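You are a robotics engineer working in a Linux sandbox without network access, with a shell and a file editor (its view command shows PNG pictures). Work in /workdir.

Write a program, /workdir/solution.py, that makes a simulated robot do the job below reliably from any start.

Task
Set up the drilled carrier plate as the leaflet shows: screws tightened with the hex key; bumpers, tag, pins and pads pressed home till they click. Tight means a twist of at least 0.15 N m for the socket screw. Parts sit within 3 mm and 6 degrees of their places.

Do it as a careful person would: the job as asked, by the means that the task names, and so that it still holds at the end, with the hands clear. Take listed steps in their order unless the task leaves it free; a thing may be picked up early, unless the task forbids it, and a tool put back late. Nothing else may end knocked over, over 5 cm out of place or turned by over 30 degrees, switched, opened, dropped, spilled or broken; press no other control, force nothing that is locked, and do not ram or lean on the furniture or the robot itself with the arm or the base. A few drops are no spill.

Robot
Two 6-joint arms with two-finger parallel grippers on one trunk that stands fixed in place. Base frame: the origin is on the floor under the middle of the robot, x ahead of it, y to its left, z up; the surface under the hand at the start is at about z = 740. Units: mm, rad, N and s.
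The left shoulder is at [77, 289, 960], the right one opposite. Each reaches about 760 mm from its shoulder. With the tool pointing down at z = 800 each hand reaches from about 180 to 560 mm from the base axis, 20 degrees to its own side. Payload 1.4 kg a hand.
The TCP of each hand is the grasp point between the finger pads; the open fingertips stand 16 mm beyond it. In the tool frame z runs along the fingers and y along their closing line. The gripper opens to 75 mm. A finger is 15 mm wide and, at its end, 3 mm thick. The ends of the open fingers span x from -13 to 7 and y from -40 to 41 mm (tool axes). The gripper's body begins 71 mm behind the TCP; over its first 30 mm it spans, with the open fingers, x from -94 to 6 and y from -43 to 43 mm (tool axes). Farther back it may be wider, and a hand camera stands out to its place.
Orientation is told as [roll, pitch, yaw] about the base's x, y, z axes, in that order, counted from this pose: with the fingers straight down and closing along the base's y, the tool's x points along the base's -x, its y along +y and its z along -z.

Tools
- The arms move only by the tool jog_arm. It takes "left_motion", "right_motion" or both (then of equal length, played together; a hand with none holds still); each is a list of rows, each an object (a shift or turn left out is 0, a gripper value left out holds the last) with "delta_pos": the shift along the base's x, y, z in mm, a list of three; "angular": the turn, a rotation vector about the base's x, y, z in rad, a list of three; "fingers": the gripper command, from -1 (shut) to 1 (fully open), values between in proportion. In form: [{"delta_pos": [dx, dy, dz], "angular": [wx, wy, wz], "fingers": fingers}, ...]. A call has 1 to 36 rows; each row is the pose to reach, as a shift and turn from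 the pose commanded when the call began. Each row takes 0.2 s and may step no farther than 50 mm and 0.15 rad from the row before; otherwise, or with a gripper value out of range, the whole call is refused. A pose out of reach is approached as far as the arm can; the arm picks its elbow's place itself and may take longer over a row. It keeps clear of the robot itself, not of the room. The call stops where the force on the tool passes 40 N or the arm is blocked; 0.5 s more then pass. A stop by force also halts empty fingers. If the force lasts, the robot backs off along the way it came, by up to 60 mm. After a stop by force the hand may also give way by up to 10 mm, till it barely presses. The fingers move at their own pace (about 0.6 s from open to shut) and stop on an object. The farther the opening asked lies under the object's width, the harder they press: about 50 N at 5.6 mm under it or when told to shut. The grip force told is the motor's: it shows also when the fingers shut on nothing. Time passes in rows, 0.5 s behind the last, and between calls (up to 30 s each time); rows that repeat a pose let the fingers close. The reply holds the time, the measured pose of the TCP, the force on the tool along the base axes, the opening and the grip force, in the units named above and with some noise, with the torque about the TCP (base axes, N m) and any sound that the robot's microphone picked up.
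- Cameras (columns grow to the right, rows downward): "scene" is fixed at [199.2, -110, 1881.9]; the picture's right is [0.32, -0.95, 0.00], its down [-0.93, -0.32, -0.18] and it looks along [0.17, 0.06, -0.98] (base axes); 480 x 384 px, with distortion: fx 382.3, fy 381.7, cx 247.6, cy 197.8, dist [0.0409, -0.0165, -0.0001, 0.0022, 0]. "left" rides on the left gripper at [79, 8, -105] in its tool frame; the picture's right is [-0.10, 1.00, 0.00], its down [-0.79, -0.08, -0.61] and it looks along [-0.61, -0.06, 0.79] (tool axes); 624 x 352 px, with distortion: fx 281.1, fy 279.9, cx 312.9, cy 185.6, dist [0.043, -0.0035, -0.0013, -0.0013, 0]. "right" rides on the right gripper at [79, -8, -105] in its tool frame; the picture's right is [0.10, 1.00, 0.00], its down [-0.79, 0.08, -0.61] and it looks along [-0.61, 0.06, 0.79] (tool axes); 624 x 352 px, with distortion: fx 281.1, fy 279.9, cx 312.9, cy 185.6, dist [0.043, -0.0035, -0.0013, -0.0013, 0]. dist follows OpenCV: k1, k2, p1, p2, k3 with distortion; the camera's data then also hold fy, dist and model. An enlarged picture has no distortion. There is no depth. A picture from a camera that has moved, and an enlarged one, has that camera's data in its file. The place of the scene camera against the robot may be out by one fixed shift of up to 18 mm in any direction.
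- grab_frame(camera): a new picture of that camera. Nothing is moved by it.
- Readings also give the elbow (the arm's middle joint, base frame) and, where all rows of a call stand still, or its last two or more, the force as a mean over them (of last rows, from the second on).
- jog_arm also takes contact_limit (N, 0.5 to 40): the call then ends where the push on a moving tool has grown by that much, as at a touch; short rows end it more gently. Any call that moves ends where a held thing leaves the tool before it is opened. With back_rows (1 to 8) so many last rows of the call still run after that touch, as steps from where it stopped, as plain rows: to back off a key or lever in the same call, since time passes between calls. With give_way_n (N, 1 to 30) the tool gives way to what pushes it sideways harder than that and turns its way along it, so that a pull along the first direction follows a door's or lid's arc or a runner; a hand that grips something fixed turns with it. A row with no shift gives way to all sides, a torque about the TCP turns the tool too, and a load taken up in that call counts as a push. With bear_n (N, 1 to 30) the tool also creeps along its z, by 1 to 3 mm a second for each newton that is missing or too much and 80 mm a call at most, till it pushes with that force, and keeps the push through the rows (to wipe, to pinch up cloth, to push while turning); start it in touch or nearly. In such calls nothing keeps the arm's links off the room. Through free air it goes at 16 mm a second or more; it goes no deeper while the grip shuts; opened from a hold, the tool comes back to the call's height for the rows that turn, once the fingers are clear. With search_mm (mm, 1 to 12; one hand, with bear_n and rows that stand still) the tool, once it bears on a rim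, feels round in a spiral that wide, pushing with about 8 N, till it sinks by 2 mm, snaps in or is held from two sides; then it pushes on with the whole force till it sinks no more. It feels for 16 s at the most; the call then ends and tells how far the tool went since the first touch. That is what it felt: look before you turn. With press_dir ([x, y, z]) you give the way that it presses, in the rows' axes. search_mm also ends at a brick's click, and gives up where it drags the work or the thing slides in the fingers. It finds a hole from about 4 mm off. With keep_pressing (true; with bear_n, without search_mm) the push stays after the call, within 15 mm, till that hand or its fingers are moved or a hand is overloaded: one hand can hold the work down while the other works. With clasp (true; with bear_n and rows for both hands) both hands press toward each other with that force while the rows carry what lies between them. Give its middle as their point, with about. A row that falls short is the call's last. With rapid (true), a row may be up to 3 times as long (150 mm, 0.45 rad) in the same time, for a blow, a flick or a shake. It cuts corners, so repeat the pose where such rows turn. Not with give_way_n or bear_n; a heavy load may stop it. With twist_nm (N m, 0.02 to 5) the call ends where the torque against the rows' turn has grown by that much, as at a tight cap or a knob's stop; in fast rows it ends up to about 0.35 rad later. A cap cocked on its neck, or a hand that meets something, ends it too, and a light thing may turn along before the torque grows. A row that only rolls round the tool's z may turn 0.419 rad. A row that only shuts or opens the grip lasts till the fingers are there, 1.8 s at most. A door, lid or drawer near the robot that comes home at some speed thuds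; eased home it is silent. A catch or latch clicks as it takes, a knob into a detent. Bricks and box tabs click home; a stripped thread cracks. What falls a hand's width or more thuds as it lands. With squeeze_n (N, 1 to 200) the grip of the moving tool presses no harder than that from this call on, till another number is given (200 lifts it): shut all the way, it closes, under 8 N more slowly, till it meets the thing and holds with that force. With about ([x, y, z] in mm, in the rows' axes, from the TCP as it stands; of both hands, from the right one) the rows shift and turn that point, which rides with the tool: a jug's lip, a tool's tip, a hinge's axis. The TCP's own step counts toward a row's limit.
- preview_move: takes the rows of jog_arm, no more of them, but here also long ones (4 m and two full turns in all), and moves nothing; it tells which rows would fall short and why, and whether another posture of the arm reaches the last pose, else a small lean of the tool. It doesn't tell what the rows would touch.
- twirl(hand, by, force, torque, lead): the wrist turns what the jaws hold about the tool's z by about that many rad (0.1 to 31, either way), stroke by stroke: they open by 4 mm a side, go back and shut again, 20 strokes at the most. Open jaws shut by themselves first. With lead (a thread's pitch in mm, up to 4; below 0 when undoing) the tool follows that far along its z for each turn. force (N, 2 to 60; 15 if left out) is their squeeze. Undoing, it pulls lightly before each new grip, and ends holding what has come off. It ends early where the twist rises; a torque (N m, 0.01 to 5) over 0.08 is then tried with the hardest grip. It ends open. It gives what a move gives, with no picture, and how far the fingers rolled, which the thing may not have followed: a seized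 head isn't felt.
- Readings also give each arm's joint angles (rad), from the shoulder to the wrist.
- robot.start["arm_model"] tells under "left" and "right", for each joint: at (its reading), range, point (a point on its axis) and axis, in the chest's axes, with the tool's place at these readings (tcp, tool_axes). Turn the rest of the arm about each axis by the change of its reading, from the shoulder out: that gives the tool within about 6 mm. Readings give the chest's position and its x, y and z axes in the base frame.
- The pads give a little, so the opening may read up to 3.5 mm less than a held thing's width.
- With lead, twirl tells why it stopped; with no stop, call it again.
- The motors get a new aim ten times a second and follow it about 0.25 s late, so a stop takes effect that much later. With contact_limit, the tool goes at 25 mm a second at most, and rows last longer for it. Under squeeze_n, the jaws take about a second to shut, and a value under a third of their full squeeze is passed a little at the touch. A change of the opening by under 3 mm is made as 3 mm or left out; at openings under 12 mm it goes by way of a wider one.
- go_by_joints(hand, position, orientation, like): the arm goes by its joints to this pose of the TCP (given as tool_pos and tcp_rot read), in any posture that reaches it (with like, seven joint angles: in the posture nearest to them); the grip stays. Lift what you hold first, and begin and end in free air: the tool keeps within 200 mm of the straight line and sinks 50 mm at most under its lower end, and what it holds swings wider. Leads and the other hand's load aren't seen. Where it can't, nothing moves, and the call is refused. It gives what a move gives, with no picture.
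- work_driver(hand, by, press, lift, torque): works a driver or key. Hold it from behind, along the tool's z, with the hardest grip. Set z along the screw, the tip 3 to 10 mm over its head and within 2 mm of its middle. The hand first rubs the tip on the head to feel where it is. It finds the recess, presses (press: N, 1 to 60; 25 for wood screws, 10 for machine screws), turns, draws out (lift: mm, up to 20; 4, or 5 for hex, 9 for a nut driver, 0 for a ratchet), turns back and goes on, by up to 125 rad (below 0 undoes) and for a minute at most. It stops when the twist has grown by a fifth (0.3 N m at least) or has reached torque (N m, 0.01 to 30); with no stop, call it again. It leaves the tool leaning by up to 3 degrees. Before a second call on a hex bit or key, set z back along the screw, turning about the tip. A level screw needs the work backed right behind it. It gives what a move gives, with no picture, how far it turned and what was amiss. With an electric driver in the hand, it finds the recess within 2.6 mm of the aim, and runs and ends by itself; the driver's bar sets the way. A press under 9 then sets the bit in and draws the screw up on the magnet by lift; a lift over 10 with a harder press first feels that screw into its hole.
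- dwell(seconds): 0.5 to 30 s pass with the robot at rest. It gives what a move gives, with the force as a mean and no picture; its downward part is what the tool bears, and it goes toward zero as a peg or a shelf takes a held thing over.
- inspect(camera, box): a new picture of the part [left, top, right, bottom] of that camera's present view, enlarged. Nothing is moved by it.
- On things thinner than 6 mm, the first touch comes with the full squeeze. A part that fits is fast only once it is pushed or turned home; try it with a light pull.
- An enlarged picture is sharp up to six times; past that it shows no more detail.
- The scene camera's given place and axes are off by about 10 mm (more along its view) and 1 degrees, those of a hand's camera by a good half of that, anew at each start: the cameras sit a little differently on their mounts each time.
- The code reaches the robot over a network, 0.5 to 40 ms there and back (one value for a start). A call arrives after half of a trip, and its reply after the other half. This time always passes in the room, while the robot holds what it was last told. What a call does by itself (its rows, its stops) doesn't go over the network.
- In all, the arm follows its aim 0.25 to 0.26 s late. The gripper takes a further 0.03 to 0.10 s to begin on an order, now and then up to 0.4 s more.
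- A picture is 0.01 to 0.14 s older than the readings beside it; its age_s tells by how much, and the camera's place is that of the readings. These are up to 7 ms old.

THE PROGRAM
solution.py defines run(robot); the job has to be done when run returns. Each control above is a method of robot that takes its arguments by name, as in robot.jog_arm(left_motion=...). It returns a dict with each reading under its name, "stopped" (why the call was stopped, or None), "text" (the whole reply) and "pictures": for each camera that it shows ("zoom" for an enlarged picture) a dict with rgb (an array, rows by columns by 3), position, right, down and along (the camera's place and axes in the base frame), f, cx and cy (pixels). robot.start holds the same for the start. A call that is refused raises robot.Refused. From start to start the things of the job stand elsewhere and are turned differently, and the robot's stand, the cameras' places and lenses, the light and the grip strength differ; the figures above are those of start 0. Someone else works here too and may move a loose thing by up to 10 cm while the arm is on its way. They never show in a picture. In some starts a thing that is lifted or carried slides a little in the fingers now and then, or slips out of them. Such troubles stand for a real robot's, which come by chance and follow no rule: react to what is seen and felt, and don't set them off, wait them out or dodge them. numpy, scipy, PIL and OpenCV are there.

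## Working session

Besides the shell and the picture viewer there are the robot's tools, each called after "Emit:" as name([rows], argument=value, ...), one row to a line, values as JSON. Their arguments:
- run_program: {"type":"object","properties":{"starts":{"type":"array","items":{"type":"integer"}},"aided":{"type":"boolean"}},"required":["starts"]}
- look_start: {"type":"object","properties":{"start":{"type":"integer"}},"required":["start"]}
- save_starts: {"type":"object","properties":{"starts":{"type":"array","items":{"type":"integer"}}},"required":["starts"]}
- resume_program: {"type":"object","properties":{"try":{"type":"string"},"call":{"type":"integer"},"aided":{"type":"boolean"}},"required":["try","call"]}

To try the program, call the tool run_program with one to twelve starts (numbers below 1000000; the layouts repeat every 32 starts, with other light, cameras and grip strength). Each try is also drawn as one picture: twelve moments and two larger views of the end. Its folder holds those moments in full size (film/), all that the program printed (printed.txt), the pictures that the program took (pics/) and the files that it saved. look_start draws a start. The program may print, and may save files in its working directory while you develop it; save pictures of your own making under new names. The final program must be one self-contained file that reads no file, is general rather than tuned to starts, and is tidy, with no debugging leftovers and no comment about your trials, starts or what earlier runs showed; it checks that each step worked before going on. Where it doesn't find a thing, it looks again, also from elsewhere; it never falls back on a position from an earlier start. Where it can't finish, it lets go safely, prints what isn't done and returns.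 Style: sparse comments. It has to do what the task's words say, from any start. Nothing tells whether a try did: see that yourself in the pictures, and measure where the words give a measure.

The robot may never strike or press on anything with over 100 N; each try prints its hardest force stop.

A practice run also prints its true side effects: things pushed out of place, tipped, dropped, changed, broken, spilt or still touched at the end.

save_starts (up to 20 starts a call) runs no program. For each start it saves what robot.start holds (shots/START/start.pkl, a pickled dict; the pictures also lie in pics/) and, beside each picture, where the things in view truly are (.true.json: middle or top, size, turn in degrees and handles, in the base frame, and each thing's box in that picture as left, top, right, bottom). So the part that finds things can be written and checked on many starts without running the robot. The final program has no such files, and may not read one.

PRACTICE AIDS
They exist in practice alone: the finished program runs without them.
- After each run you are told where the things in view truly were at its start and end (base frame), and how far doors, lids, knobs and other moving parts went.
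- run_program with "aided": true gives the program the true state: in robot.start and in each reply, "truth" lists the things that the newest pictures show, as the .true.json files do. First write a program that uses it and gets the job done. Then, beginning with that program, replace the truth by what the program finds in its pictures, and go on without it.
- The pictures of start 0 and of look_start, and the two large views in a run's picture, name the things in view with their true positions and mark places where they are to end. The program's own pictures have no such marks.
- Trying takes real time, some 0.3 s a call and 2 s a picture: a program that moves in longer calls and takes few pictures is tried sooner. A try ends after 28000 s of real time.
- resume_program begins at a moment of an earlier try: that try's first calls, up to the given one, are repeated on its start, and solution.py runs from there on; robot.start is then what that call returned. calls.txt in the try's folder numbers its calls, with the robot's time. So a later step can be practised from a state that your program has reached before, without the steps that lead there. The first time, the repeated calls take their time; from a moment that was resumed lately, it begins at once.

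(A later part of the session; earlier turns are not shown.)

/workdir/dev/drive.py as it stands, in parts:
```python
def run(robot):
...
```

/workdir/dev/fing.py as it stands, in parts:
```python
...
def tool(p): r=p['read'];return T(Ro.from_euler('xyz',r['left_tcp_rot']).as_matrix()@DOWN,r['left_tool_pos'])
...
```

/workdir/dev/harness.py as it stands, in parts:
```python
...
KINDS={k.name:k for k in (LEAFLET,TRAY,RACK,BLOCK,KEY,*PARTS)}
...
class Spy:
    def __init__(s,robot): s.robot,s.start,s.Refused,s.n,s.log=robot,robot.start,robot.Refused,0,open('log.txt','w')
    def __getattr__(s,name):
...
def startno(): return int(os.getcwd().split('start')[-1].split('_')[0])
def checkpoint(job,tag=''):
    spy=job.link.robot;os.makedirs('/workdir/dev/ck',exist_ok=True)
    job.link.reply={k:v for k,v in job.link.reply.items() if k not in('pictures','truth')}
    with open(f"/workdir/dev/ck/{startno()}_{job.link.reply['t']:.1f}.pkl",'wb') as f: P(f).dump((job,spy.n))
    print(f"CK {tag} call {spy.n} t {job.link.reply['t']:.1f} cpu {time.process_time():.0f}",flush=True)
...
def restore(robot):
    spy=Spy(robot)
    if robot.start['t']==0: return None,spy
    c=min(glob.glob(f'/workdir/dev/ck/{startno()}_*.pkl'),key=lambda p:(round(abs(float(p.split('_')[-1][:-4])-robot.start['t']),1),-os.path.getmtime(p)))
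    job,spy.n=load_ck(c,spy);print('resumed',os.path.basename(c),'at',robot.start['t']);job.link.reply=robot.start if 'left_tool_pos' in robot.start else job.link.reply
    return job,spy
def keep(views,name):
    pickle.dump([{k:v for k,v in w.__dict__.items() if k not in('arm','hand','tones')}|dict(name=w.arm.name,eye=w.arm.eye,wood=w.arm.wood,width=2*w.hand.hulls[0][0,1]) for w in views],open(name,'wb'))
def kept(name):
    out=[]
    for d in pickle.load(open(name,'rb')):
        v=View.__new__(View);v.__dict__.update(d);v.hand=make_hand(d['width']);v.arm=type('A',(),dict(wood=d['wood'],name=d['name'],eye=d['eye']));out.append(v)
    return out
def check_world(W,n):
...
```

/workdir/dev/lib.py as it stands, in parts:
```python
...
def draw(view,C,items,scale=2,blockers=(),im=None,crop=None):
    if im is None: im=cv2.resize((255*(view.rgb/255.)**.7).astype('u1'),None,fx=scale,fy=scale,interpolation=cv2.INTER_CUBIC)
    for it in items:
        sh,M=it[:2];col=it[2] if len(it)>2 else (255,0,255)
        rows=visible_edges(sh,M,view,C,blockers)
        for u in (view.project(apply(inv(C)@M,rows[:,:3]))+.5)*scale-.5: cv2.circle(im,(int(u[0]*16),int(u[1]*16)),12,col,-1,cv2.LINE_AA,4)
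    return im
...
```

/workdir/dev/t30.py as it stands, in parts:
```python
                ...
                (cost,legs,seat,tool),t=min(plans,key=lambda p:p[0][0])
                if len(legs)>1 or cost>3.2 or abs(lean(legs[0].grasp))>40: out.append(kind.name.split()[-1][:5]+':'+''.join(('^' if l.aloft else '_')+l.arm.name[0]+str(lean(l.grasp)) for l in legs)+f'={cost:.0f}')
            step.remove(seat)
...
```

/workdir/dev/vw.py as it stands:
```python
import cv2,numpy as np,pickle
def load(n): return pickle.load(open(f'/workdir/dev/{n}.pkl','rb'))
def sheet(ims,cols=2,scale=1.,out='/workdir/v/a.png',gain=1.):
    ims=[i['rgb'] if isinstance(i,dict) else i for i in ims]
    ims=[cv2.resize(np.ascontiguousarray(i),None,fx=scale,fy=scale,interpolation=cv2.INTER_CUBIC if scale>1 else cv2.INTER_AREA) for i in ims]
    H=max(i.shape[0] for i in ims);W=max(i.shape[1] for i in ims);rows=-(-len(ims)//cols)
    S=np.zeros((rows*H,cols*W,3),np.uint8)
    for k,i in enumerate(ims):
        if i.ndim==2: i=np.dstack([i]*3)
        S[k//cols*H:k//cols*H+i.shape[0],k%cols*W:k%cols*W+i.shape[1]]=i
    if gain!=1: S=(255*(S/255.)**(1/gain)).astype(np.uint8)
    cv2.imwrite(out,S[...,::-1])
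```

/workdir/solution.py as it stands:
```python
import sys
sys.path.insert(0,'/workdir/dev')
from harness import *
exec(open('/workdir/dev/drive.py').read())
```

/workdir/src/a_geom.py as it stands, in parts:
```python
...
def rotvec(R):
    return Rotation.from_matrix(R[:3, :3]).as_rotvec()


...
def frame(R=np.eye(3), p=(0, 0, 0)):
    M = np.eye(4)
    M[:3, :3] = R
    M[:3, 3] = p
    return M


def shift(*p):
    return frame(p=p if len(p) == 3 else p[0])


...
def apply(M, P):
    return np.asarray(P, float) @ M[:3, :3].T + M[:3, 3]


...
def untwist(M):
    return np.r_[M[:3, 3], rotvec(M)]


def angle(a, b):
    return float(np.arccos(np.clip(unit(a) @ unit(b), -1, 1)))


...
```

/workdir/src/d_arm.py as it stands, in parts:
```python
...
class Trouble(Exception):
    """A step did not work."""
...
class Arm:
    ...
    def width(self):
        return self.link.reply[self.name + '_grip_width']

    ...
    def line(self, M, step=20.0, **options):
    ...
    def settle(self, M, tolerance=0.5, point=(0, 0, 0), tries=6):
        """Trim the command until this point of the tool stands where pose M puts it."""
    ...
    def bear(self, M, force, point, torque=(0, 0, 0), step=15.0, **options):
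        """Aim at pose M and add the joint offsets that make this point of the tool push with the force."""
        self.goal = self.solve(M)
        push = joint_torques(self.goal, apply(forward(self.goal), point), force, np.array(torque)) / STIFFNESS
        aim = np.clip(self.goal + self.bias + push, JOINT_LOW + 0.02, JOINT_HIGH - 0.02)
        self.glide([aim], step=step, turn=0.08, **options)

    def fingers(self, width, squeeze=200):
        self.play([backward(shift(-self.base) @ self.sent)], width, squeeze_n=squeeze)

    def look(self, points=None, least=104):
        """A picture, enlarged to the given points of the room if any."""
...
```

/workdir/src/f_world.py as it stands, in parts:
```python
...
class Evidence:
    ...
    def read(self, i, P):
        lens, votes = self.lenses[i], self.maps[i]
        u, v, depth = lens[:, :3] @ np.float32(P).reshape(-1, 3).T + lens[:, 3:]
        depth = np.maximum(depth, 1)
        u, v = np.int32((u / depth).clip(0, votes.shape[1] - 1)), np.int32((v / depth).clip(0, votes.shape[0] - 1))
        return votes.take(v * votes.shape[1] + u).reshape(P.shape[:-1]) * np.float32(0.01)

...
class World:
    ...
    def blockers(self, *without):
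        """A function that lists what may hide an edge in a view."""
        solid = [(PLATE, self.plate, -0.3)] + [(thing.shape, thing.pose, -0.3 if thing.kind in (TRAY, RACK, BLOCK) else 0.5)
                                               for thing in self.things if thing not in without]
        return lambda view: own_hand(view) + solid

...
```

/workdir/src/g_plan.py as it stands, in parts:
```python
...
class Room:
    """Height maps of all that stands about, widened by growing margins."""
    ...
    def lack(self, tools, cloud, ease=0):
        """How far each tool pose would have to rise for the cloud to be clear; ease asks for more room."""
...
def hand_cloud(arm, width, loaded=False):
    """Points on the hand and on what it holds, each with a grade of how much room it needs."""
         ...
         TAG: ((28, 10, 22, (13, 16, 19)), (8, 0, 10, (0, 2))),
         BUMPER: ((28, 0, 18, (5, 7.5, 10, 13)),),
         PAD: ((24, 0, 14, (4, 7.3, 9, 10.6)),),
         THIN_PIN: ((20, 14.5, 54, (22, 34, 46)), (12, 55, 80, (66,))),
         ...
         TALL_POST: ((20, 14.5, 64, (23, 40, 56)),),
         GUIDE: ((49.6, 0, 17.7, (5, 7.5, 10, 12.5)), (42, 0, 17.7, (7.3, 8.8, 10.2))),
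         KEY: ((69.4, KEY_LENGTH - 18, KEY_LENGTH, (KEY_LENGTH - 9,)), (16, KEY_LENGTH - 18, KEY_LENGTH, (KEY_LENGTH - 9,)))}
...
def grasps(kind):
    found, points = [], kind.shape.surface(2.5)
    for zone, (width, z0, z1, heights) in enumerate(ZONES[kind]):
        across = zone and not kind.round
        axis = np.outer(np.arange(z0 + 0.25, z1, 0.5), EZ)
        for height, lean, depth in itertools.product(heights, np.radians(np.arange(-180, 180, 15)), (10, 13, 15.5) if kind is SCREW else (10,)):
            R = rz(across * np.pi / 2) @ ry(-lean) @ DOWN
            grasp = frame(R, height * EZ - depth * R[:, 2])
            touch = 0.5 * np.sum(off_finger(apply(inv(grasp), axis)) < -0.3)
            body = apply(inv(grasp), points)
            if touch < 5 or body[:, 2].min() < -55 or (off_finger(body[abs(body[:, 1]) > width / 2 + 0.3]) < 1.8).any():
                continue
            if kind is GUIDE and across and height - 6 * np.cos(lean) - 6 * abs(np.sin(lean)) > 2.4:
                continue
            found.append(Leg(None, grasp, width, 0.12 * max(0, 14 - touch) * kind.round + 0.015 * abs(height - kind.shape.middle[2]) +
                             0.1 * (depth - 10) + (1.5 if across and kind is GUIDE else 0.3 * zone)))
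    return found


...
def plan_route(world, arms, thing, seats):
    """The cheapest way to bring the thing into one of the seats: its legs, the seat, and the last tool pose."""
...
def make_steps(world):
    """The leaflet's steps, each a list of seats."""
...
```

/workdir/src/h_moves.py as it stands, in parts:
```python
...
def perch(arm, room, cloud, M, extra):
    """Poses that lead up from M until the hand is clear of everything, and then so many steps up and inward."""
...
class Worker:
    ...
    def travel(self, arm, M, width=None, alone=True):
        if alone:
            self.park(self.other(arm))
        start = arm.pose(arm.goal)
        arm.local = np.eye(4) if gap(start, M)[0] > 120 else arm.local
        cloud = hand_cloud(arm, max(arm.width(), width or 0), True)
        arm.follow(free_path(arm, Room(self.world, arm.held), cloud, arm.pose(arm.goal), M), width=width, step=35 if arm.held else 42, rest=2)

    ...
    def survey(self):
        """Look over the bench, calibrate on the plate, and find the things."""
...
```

```bash
cd /workdir; export OMP_NUM_THREADS=1 OPENBLAS_NUM_THREADS=1
python3 - <<'E'
p='src/g_plan.py';s=open(p).read()
s=s.replace("np.radians(np.arange(-180, 180, 15)), (10","np.radians([*range(-180, 180, 15), 38, 50, 55]), (10")
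s=s.replace("BUMPER: ((28, 0, 18, (5, 7.5, 10, 13)),)","BUMPER: ((28, 0, 18, (5, 7.5, 10, 13, 15.5)),)").replace("(4, 7.3, 9, 10.6))","(4, 7.3, 9, 10.6, 12.5))").replace("(5, 7.5, 10, 12.5))","(5, 7.5, 10, 12.5, 15))")
open(p,'w').write(s)
E
cd dev; sed -i 's/if len(legs)>1 or cost>3.2 or abs(lean(legs\[0\].grasp))>40:/if len(legs)>2 or cost>7.5 or (abs(lean(legs[0].grasp))>46 and kind not in (SCREW,THICK_PIN)):/' t30.py; (python3 t30.py 0 2 4 5 6 7 8 9 10 11 12 13 14 15 > /tmp/o1 2>&1 & python3 t30.py 16 17 18 19 20 21 22 23 24 25 26 27 29 30 31 > /tmp/o2 2>&1; wait); cat /tmp/o1 /tmp/o2
```

```text
0 [458.  39.] 7s 
2 [504.  45.] 7s guide:_r50=4 bumpe:_l55=4
4 [458.   5.] 8s screw:_l75^r135^l30=11
5 [544. 101.] 7s screw:_l120^r30=10
6 [399.  95.] 7s 
7 [505. 140.] 7s screw:_l-90^r30=11 bumpe:_r55=5
8 [548. 101.] 6s guide:_r50_l0=6 screw:_l105^r30=8 bumpe:_r50=3 post:_l55=4
9 [404.  50.] 8s tag:_l-30^r-135^l0=13
10 [392.  94.] 12s post:_l60=4
11 [552.  48.] 6s guide:_r50_l15=7 screw:_l90^r30=8 NONE(bumper [694.   8. 749.] t0.0) pad:_r50=4
12 [439.   7.] 4s post:_l75=5
13 [490.  61.] 13s screw:_l-90^r-15=10
14 [490.  49.] 13s guide:_r50=4 NONE(screw [646. 471. 746.] t83.0) tag:_l30^r-135^l0=12
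15 [495. 109.] 7s 
16 [507.  99.] 11s NONE(end guide [689.  -1. 749.] t0.0) screw:_l90^r55=11 NONE(pad [ 752. -320.  747.] t0.0) NONE(pad [ 760. -139.  747.] t0.0)
17 [506.  26.] 7s screw:_l120^r15=9 bumpe:_r55=5
18 [405. 152.] 4s guide:_r55=5
19 [436. 103.] 4s bumpe:_r55=5
20 [452. 107.] 13s guide:_r55=5
21 [508.  42.] 4s screw:_l-90^r45=8 bumpe:_r55=5 NONE(thick pin [664.  15. 752.] t90.0)
22 [502.  54.] 5s 
23 [501.   9.] 11s screw:_l-90^r38=8 bumpe:_r50=3
24 [503.  89.] 4s bumpe:_r55=4
25 [438.  58.] 11s post:_l120^r15=5
26 [491.  58.] 4s NONE(end guide [ 766. -225.  749.] t0.0)
27 [395. 151.] 8s screw:_l105^r50=9
29 [387.  52.] 16s 
30 [449.  45.] 19s tag:_l-165^r-15=8 post:_l60=3
31 [457.  53.] 10s bumpe:_r50=3 post:_l135^r38=7
```

```bash
cd /workdir; export OMP_NUM_THREADS=1 OPENBLAS_NUM_THREADS=1; cat > src/i_hands.py <<'E'


# ---------------------------------------------------------------- picking up and measuring in the hand

def around(thing, pose, margin):
    corners = apply(pose, thing.kind.corners)
    return np.vstack([corners + margin * e for e in (EX, -EX, EY, -EY)])


class Handler(Worker):
    def opening(self, arm, room, tool, width):
        """The widest useful opening for which there is room."""
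        for spare in (20, 14):
            if room.lack(tool[None], hand_cloud(arm, min(75, width + spare)), 1)[0] <= 0:
                return min(75, width + spare)
        return min(75, width + 9)

    def examine(self, arm, thing, doubt):
        """Measure a resting thing from close by; the arm's own height error is learnt with it."""
        view = arm.look(around(thing, thing.pose, 6 + 2 * doubt))
        note('view', view, 'examine', thing.kind.name, thing.pose)
        turn = 1e-3 if thing.kind.round and abs(thing.pose[2, 2]) > 0.999 else 0.03 * doubt
        found = fit(thing.shape, thing.pose, [(view, view.pose)], [doubt, doubt, 0.5 * doubt, 0.006, 0.006, turn], shift(thing.middle()),
                    self.world.blockers(thing), colour=thing.kind.colour)
        note('examine', thing.kind.name, round(found.score, 2), found.count, apply(found.pose, thing.shape.middle) - thing.middle(), np.sqrt(np.diag(found.cov))[:3])
        if found.score < 0.3:
            return False
        middle, old = apply(found.pose, thing.shape.middle), thing.middle()
        spin = rz(rotvec(found.pose @ inv(thing.pose))[2])
        thing.pose = frame(spin, (*middle[:2], old[2])) @ shift(-old) @ thing.pose
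        arm.local = shift(0, 0, old[2] - middle[2]) @ arm.local
        return True

    def pick(self, thing, leg):
        arm, room = leg.arm, Room(self.world, thing)
        grasp, opening = inv(thing.pose) @ leg.take, self.opening(arm, room, leg.take, leg.width)
        way = perch(arm, Room(self.world), hand_cloud(arm, opening), leg.take, 0)
        self.travel(arm, way[-1], opening)
        for doubt, stop in ((3.0, way[min(2, len(way) - 1)]), (1.2, leg.take)):
            if not self.examine(arm, thing, doubt):
                raise Trouble(f'the {thing.kind.name} is not where it was')
            goal = stop @ inv(leg.take) @ thing.pose @ grasp if stop is leg.take else shift(stop[:3, 3] - leg.take[:3, 3]) @ thing.pose @ grasp
            arm.settle(shift(arm.pose(arm.goal)[:3, 3] * 0) @ arm.pose(arm.goal), 3)
            arm.line(goal, step=12)
        arm.settle(goal, 0.6, (0, 0, 10))
        note('view', arm.look(around(thing, thing.pose, 8)), 'open', thing.kind.name, thing.pose)
        before = arm.pose()
        arm.fingers(0)
        note('closed', arm.width(), leg.width, self.link.reply[arm.name + '_finger_force'], untwist(inv(before) @ arm.pose()), 'miss', untwist(inv(goal) @ before))
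        if abs(arm.width() - leg.width + 1) > 3.5:
            arm.fingers(opening)
            raise Trouble(f'the fingers missed the {thing.kind.name}')
        arm.held, arm.grip, arm.span = thing, inv(before) @ thing.pose, leg.width
        note('view', arm.look(around(thing, thing.pose, 8)), 'shut', thing.kind.name, thing.pose)
        arm.line(shift(stop[:3, 3] * 0 + way[min(2, len(way) - 1)][:3, 3] - leg.take[:3, 3]) @ goal, step=10)
        self.check_grip(arm)

    def fit_held(self, arm, view, doubt):
        thing = arm.held
        found = fit(thing.shape, view.tool @ arm.grip, [(view, view.pose)], doubt * np.array([1, 0.3, 1, 0.006, 0.03, 0.006]),
                    view.tool @ shift(0, 0, 8), lambda view: [(view.hand, view.tool, 0.8)], colour=thing.kind.colour)
        note('held', thing.kind.name, round(found.score, 2), found.count, untwist(shift(0, 0, -8) @ inv(view.tool) @ found.pose @ inv(arm.grip) @ shift(0, 0, 8)) * (1, 1, 1, 57, 57, 57), np.sqrt(np.diag(found.cov))[:3])
        if found.score > 0.25:
            arm.grip = inv(view.tool) @ found.pose
        return found.score > 0.25

    def check_grip(self, arm):
        view = arm.look(around(arm.held, arm.pose() @ arm.grip, 6))
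        note('view', view, 'lifted', arm.held.kind.name, view.tool @ arm.grip)
        return self.fit_held(arm, view, 1.5)

    def sight(self, arm, seat, doubt):
        """Measure the plate and the held part from where the hand is."""
        spot = apply(seat.pose, (0, 0, seat.entry))
        wide = arm.look()
        close = arm.look(np.vstack([around(arm.held, arm.pose() @ arm.grip, 6), spot + box(-16, 16, -16, 16, 0, 0)]))
        note('view', wide, 'wide', seat.name, wide.tool @ arm.grip)
        note('view', close, 'close', arm.held.kind.name, close.tool @ arm.grip)
        self.fit_held(arm, close, 0.5 * doubt)
        others = self.world.blockers(arm.held)
        found = fit(PLATE, self.world.plate, [(view, view.pose) for view in (wide, close)], [doubt] * 3 + [0.004 * doubt] * 3, shift(spot),
                    lambda view: [b for b in others(view) if b[0] is not PLATE] + [(arm.held.shape, view.tool @ arm.grip, 0.8)])
        note('plate', round(found.score, 2), found.count, untwist(shift(-spot) @ found.pose @ inv(self.world.plate) @ shift(spot)) * (1, 1, 1, 57, 57, 57), np.sqrt(np.diag(found.cov))[:3])
        if found.score > 0.35:
            arm.local = self.world.plate @ inv(found.pose) @ arm.local
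        return found.score > 0.35

    def aim(self, arm, seat, tool, rise):
        """The tool pose, turned like the given one, that holds the part so far above its seat."""
        pose = seat.pose
        if arm.held.kind.round:
            spin = inv(pose) @ tool @ arm.grip
            pose = pose @ frame(rz(np.arctan2(spin[1, 0] - spin[0, 1], spin[0, 0] + spin[1, 1])))
        return shift(0, 0, rise) @ pose @ inv(arm.grip)
E
cat >> dev/lib.py <<'E'
VIEWS=[]
def note(*a):
    if a[0]=='view':
        v=a[1];v.info=a[2:];v.local=v.arm.local;VIEWS.append(v)
    else: print(*[np.round(x,2) if isinstance(x,(float,np.ndarray)) else x for x in a],file=NOTEFILE[0],flush=True)
NOTEFILE=[sys.stdout]
E
sed -i "s/s.n,s.log=robot,robot.start,robot.Refused,0,open('log.txt','w')/s.n,s.log=robot,robot.start,robot.Refused,0,open('log.txt','w');NOTEFILE[0]=s.log/" dev/harness.py
cat > dev/drive.py <<'E'
def state(job,arm,seat,tag):
    rel=inv(seat.pose)@arm.pose()@arm.grip;r=job.link.reply
    note(tag,rel[:3,3],np.degrees(rel[:2,2]),'F',np.array(r[arm.name+'_wrist_force']),'w',arm.width())
    return rel[2,3]
def run(robot):
    job,spy=restore(robot)
    if job is None:
        job=Handler(spy);job.survey();print(check_world(job.world,startno()),[(x.kind.name,round(x.fill,2)) for x in job.world.things if x.fill<.55]);checkpoint(job,'survey')
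    W=job.world;steps=make_steps(W)
    for seat in [steps[0][1],steps[2][0],steps[2][4],steps[3][0],steps[4][0],steps[4][2],steps[5][0]]:
      try:
        plans=[(p,t) for t in W.all(seat.kind) if not t.home for p in [plan_route(W,job.arms,t,[seat])] if p and len(p[1])==1]
        if not plans: print('no direct plan',seat.name,seat.kind.name);continue
        (cost,legs,_,tool),thing=min(plans,key=lambda p:p[0][0]);arm=legs[0].arm
        note('=====',seat.name,seat.kind.name,arm.name,'lean',np.degrees(angle(tool[:3,2],-EZ)),cost)
        job.pick(thing,legs[0])
        job.travel(arm,job.aim(arm,seat,tool,seat.entry+14))
        job.sight(arm,seat,2.)
        tip=arm.grip[:3,3]
        for k in range(2):
            M=job.aim(arm,seat,tool,seat.entry+2.5);arm.line(M,step=8) if k==0 else 0;ok=arm.settle(M,.4,tip);state(job,arm,seat,f'settled {ok}')
            if k==0: job.sight(arm,seat,.8)
        arm.line(job.aim(arm,seat,tool,seat.entry-3),step=3);z=state(job,arm,seat,'line')
        job.link.heard=''
        for F in (3,3,6,10,15,20,25,30):
            arm.bear(job.aim(arm,seat,tool,max(z,0)),-F*EZ,tip,rest=2);z=state(job,arm,seat,f'F{F}')
            if F in (6,) or 'click' in job.link.heard: note('view',arm.look(around(thing,arm.pose()@arm.grip,14)),'press',thing.kind.name,arm.pose()@arm.grip)
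            if 'click' in job.link.heard or (seat.kind is GUIDE and F>=10): break
        arm.bear(job.aim(arm,seat,tool,max(z,0)),-1*EZ,tip,rest=2);z=state(job,arm,seat,'off')
        note('view',arm.look(),'wide seated',thing.kind.name,arm.pose()@arm.grip);note('view',arm.look(around(thing,arm.pose()@arm.grip,14)),'seated',thing.kind.name,arm.pose()@arm.grip)
        M=arm.pose();arm.fingers(arm.span+8);state(job,arm,seat,'open');arm.held=None;thing.pose,thing.home=seat.pose,True
        arm.line(shift(0,0,25)@arm.pose(arm.goal),step=8)
        note('view',arm.look(around(thing,thing.pose,14)),'after',thing.kind.name,thing.pose)
      except Trouble as e:
        print('trouble',seat.name,seat.kind.name,e);break
    keep(VIEWS,f'/workdir/dev/ins{startno()}.pkl');checkpoint(job,'end')
E
```

```text
(no output)
```

Emit:
run_program(starts=[0])

```text
start 0: the program ran to its end; ended at 308 s after 193 calls; force stops 0; side effects: none; picture: runs/014_start0/film.png
truly, at the start (base frame, mm): tall rest post middle [414.0, 237.0, 776.0], turned -124.0 degrees; tall rest post middle [291.0, 165.0, 776.0], turned 169.0 degrees; short rest post middle [289.0, 355.0, 766.0], turned 116.0 degrees; short rest post middle [275.0, 302.0, 766.0], turned -35.0 degrees; end guide middle [464.0, -449.0, 749.0], turned -19.0 degrees; end guide middle [655.0, -388.0, 749.0], turned 153.0 degrees; rest pad middle [597.0, -49.0, 747.0], turned 4.0 degrees; rest pad middle [496.0, -141.0, 747.0], turned 92.0 degrees; rest pad middle [340.0, -182.0, 755.0], turned 68.0 degrees; rest pad middle [280.0, -227.0, 747.0], turned -113.0 degrees; thin locating pin middle [407.0, 338.0, 792.0], turned -89.0 degrees; thick locating pin middle [350.0, 500.0, 752.0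], turned 113.0 degrees; round data tag middle [442.0, 457.0, 751.0], turned 156.0 degrees; corner bumper middle [413.0, -359.0, 757.0], turned 11.0 degrees; corner bumper middle [498.0, -195.0, 749.0], turned 140.0 degrees; corner bumper middle [572.0, -209.0, 749.0], turned -111.0 degrees
truly, at the end (base frame, mm): tall rest post middle [414.0, 237.0, 776.0], turned -124.0 degrees; tall rest post middle [291.0, 165.0, 776.0], turned 169.0 degrees; short rest post middle [289.0, 355.0, 766.0], turned 116.0 degrees; short rest post middle [275.0, 302.0, 766.0], turned -35.0 degrees; end guide middle [464.0, -449.0, 749.0], turned -19.0 degrees; end guide middle [449.0, -71.0, 783.0], turned -87.0 degrees; rest pad middle [597.0, -49.0, 747.0], turned 4.0 degrees; rest pad middle [496.0, -141.0, 747.0], turned 92.0 degrees; rest pad middle [340.0, -182.0, 755.0], turned 68.0 degrees; thin locating pin middle [407.0, 338.0, 792.0], turned -89.0 degrees; thick locating pin middle [350.0, 500.0, 752.0], turned 113.0 degrees; round data tag middle [398.0, 76.0, 769.0], turned 154.0 degrees; corner bumper middle [413.0, -359.0, 757.0], turned 11.0 degrees; corner bumper middle [498.0, -195.0, 749.0], turned 140.0 degrees; corner bumper middle [572.0, -209.0, 749.0], turned -111.0 degrees; corner bumper middle [279.0, -86.0, 749.0], turned 46.0 degrees
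[] []
CK survey call 91 t 197.3 cpu 72
trouble corner 4 bumper the fingers missed the bumper
CK end call 193 t 307.7 cpu 80
```

```bash
cd /workdir/dev; export OMP_NUM_THREADS=1 OPENBLAS_NUM_THREADS=1; lg(){ grep -v "jog_arm.*} $\|inspect\|grab_frame" $1/log.txt; }; lg ../runs/014_start0 | cut -c1-250; cat > show.py <<'E'
from harness import *
vs=kept(sys.argv[1]);sel=sys.argv[2:];ims=[]
for i,v in enumerate(vs):
    if sel and str(i) not in sel and v.info[0] not in sel and v.info[1] not in sel: continue
    items=[(KINDS[v.info[1]].shape,v.info[2])] if v.info[1] in KINDS else []
    im=draw(v,v.pose,items,1,[(v.hand,v.tool,.5)]);cv2.putText(im,f'{i} {v.info[0]}',(5,20),0,.6,(255,255,0));ims.append(im)
sheet(ims,4 if len(ims)>9 else 3,.75 if len(ims)>9 else 1)
E
python3 show.py ins0.pkl
```

```text
===== right end guide right lean 30.0 1.29
examine end guide 0.69 169 [-1.34 -0.33  2.54] [0.17 0.12 0.14]
examine end guide 0.68 169 [ 0.15 -1.72  1.24] [0.18 0.12 0.14]
closed 49.4 49.6 49.7 [ 0.02  1.15  0.59 -0.01 -0.    0.  ] miss [-0.97  0.05 -0.96 -0.    0.   -0.  ]
held end guide 0.69 149 [ 0.56 -0.03  0.82  0.05  1.18 -0.17] [0.14 0.11 0.23]
held end guide 0.66 149 [ 0.11  0.02 -0.11  0.01 -0.01 -0.02] [0.14 0.09 0.22]
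plate 0.61 715 [0.13 1.8  0.77 0.02 0.03 0.3 ] [0.06 0.12 0.09]
settled False [ 0.48  0.66 13.59] [-0.02 -0.05] F [-1.3 -0.7 -0.2] w 49.4
held end guide 0.67 149 [-0.07 -0.    0.07 -0.    0.03 -0.01] [0.12 0.07 0.19]
plate 0.6 653 [ 0.55 -1.23 -0.09 -0.   -0.02 -0.2 ] [0.06 0.11 0.08]
settled False [ 0.09 -0.35 13.37] [-0.11  0.15] F [-1.1 -0.7 -1.2] w 49.4
line [-0.41 -0.94 10.57] [-0.04 -0.09] F [1.  0.3 3.3] w 49.4
F3 [ 0.03 -1.08  9.98] [-0.16  0.04] F [-2.4  0.   3.4] w 49.4
F3 [ 0.09 -0.88 10.08] [-0.05  0.05] F [-0.4 -1.1  5.1] w 49.4
F6 [ 0.25 -1.16  9.48] [-0.22  0.04] F [ 0.1 -0.2  6.8] w 49.4
F10 [ 1.63 -0.97  8.7 ] [-0.45  0.12] F [ 0.2  0.1 12.2] w 49.4
off [-0.12 -0.65 10.37] [-0.04 -0.05] F [-0.8 -0.4  2. ] w 49.4
open [ 0.18 -0.78 10.18] [-0.05  0.05] F [-1.1 -0.8  0.2] w 57.4
===== tag tag left lean 0.0 0.78
examine tag 0.86 173 [ 0.27 -0.15  1.91] [0.24 0.07 0.32]
examine tag 0.86 173 [-0.8   0.62 -0.02] [0.21 0.07 0.29]
closed 26.6 28 50.4 [ 0.2  -0.11  0.36 -0.    0.   -0.  ] miss [-0.06 -0.27 -0.47 -0.   -0.01 -0.  ]
held tag 0.87 140 [-0.98 -0.19 -0.71  0.15  0.34 -0.  ] [0.28 0.07 0.38]
held tag 0.9 140 [-0.03 -0.01  0.03  0.06  0.08 -0.  ] [0.26 0.07 0.35]
plate 0.69 736 [ 0.74 -0.61  0.08  0.05 -0.1   0.05] [0.06 0.08 0.09]
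settled False [-0.4   0.59 11.24] [-0.01 -0.05] F [-0.2 -0.2  0. ] w 26.6
held tag 0.89 140 [ 0.01 -0.   -0.01  0.   -0.02  0.  ] [0.18 0.06 0.24]
plate 0.69 697 [-0.01 -0.05 -0.2  -0.04  0.07 -0.04] [0.06 0.08 0.09]
settled False [-1.12 -0.23 12.02] [0.06 0.01] F [-3.2  3.   0.1] w 26.6
line [-0.42  0.29  9.64] [-0.05  0.01] F [ 0.5 -0.4  2. ] w 26.6
F3 [-0.21  0.34  8.61] [-0.06 -0.1 ] F [1.5 0.2 3.6] w 26.6
F3 [-0.47  0.14  8.38] [ 0.06 -0.11] F [-1.3  0.6  2.6] w 26.6
F6 [-0.34  0.07  6.51] [-0.17 -0.2 ] F [-0.4  0.6  4.5] w 26.6
F10 [-0.53  0.52  4.87] [-0.12 -0.32] F [-0.7  0.9  9.6] w 26.6
175 jog_arm 283.7 {'left_motion': 3} left joints allow a turn about the tool's z of: [2.618, -1.571] | heard: snap
F15 [ 0.02  1.34 -0.21] [-0.23 -0.31] F [-0.5  0.8 13. ] w 26.6
F20 [ 0.05  1.75 -0.61] [-0.23 -0.31] F [-0.8 -0.7 20.4] w 26.6
F25 [-0.67  1.14 -1.02] [-0.23 -0.37] F [-1.4  0.8 25.8] w 26.6
F30 [-0.91  2.12 -2.38] [-0.07 -0.49] F [-0.9  0.3 30.1] w 26.6
off [-0.62 -0.19  0.37] [ 0.   -0.04] F [0.1 1.2 2.2] w 26.6
open [-0.71  0.16 -1.88] [-0.11  0.08] F [0.3 0.3 0.9] w 36.5
===== corner 4 bumper right lean 0.0 0.02
examine bumper 0.85 112 [ 1.72  1.5  -0.71] [0.19 0.05 0.32]
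examine bumper 0.86 112 [-0.01 -0.16  0.07] [0.16 0.05 0.28]
closed 22.4 28 50.0 [ 0.38 -0.49  1.09  0.01  0.   -0.  ] miss [ 0.05  0.02 -0.88 -0.   -0.   -0.  ]
```

View /workdir/v/a.png

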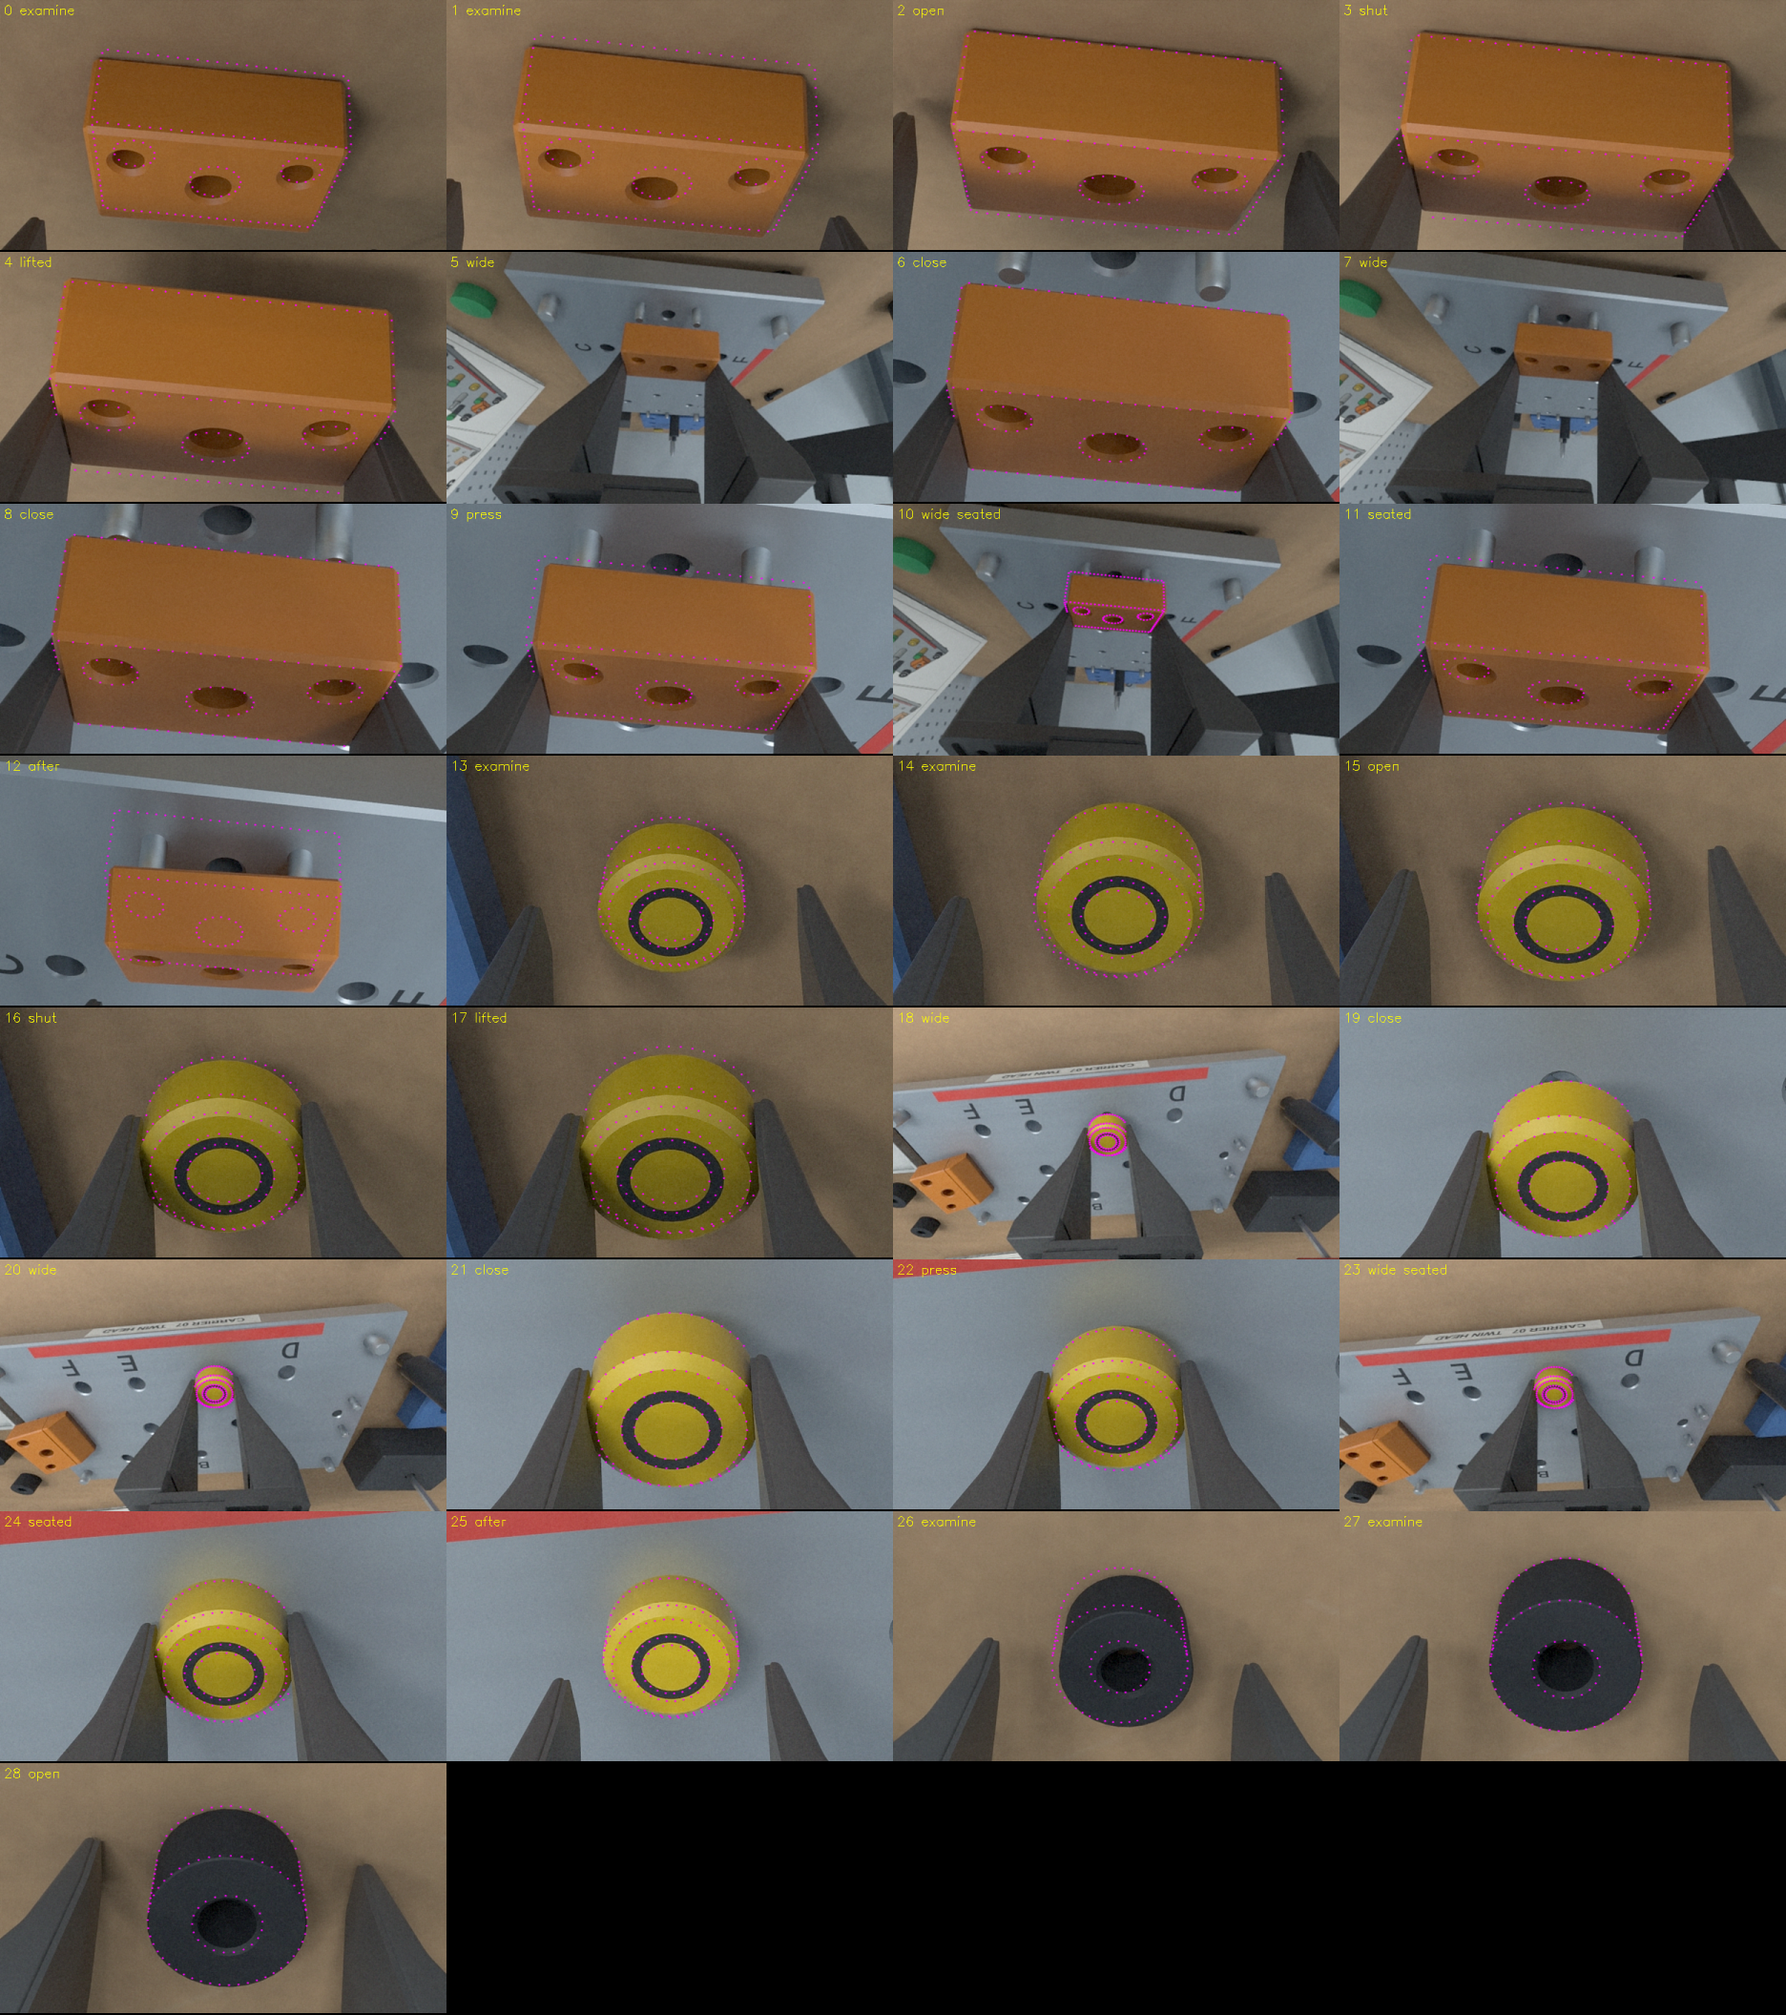

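```bash
cd /workdir/dev; export OMP_NUM_THREADS=1 OPENBLAS_NUM_THREADS=1; cat pfit.py; python3 - <<'E'
from harness import *
d=load('ex3_0')+load('ex3_30')
print([(i,x['tag']) for i,x in enumerate(d) if x['tag'].endswith(' z')])
g=[x for x in d if x['tag']=='end guide z']
sheet(g,3,gain=1.3)
E
```

```text
from lib import *
def pfit(build,p0,sd,shots,reach=(8,5,3,2,1.5,1.5),blockers=()):
    p=np.array(p0,float);sd=np.array(sd,float)
    for r in reach:
        sh,M=build(p);A=[];b=[];W=[]
        alts=[build(p+1e-5*sd[k]*np.eye(len(p))[k]) for k in range(len(p))]
        for v,C in shots:
            eye=apply(inv(M),C[:3,3]);rows=sh.edges(eye);P=apply(inv(C)@M,rows[:,:3])
            ok=(P[:,2]>20)&v.inside(v.project(P),4)
            for o,N,g in [(sh,M,-.35),*([(v.hand,v.tool,2)] if hasattr(v,'tool') else []),*blockers]: ok&=~o.hides(apply(inv(N),C[:3,3]),apply(inv(N)@M,rows[:,:3]),g)
            if ok.sum()<8: continue
            alt=[a.edges(apply(inv(N),C[:3,3])) for a,N in alts]
            if any(len(a)!=len(rows) for a in alt): continue
            rows=rows[ok];uv=v.project(P[ok]);al=v.project(P[ok]+.05*rows[:,3:6]@(inv(C)@M)[:3,:3].T)-uv;ac=unit(al)[:,::-1]*(1,-1)
            J=np.stack([((v.project(apply(inv(C)@N,a[ok,:3]))-uv)*ac).sum(1)/1e-5 for a,(_,N) in zip(alt,alts)],1)
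            _,where,st,w,blur=find_edges(rows,M,v,C,M,np.diag([r*r]*3+[0]*3))
            sc=v.f[0]/P[ok,2];like=st*np.exp(-.5*(where/(r*sc[:,None]+.5))**2);k=like.argmax(1);i=np.arange(len(k))
            A.append(J/sc[:,None]);b.append(where[i,k]/sc);W.append(like[i,k]*w)
        A,b,W=map(np.concatenate,(A,b,W));cov=np.linalg.inv((A.T*W)@A+np.eye(len(p)))
        p=p+sd*(cov@((A.T*W)@b))
    return p,np.sqrt(np.diag(cov))*sd,W.mean()
[(1, 'tall rest post z'), (3, 'tall rest post z'), (5, 'short rest post z'), (7, 'short rest post z'), (9, 'end guide z'), (11, 'end guide z'), (13, 'rest pad z'), (15, 'rest pad z'), (17, 'thin locating pin z'), (19, 'thin locating pin z'), (21, 'thick locating pin z'), (23, 'thick locating pin z'), (25, 'round data tag z'), (27, 'round data tag z'), (29, 'corner bumper z'), (31, 'corner bumper z'), (33, 'screw z'), (35, 'screw z'), (37, 'key z'), (39, 'key z'), (41, 'tall rest post z'), (43, 'tall rest post z'), (45, 'short rest post z'), (47, 'short rest post z'), (49, 'end guide z'), (51, 'end guide z'), (53, 'rest pad z'), (55, 'rest pad z'), (57, 'thin locating pin z'), (59, 'thin locating pin z'), (61, 'thick locating pin z'), (63, 'thick locating pin z'), (65, 'round data tag z'), (67, 'round data tag z'), (69, 'corner bumper z'), (71, 'corner bumper z')]
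```

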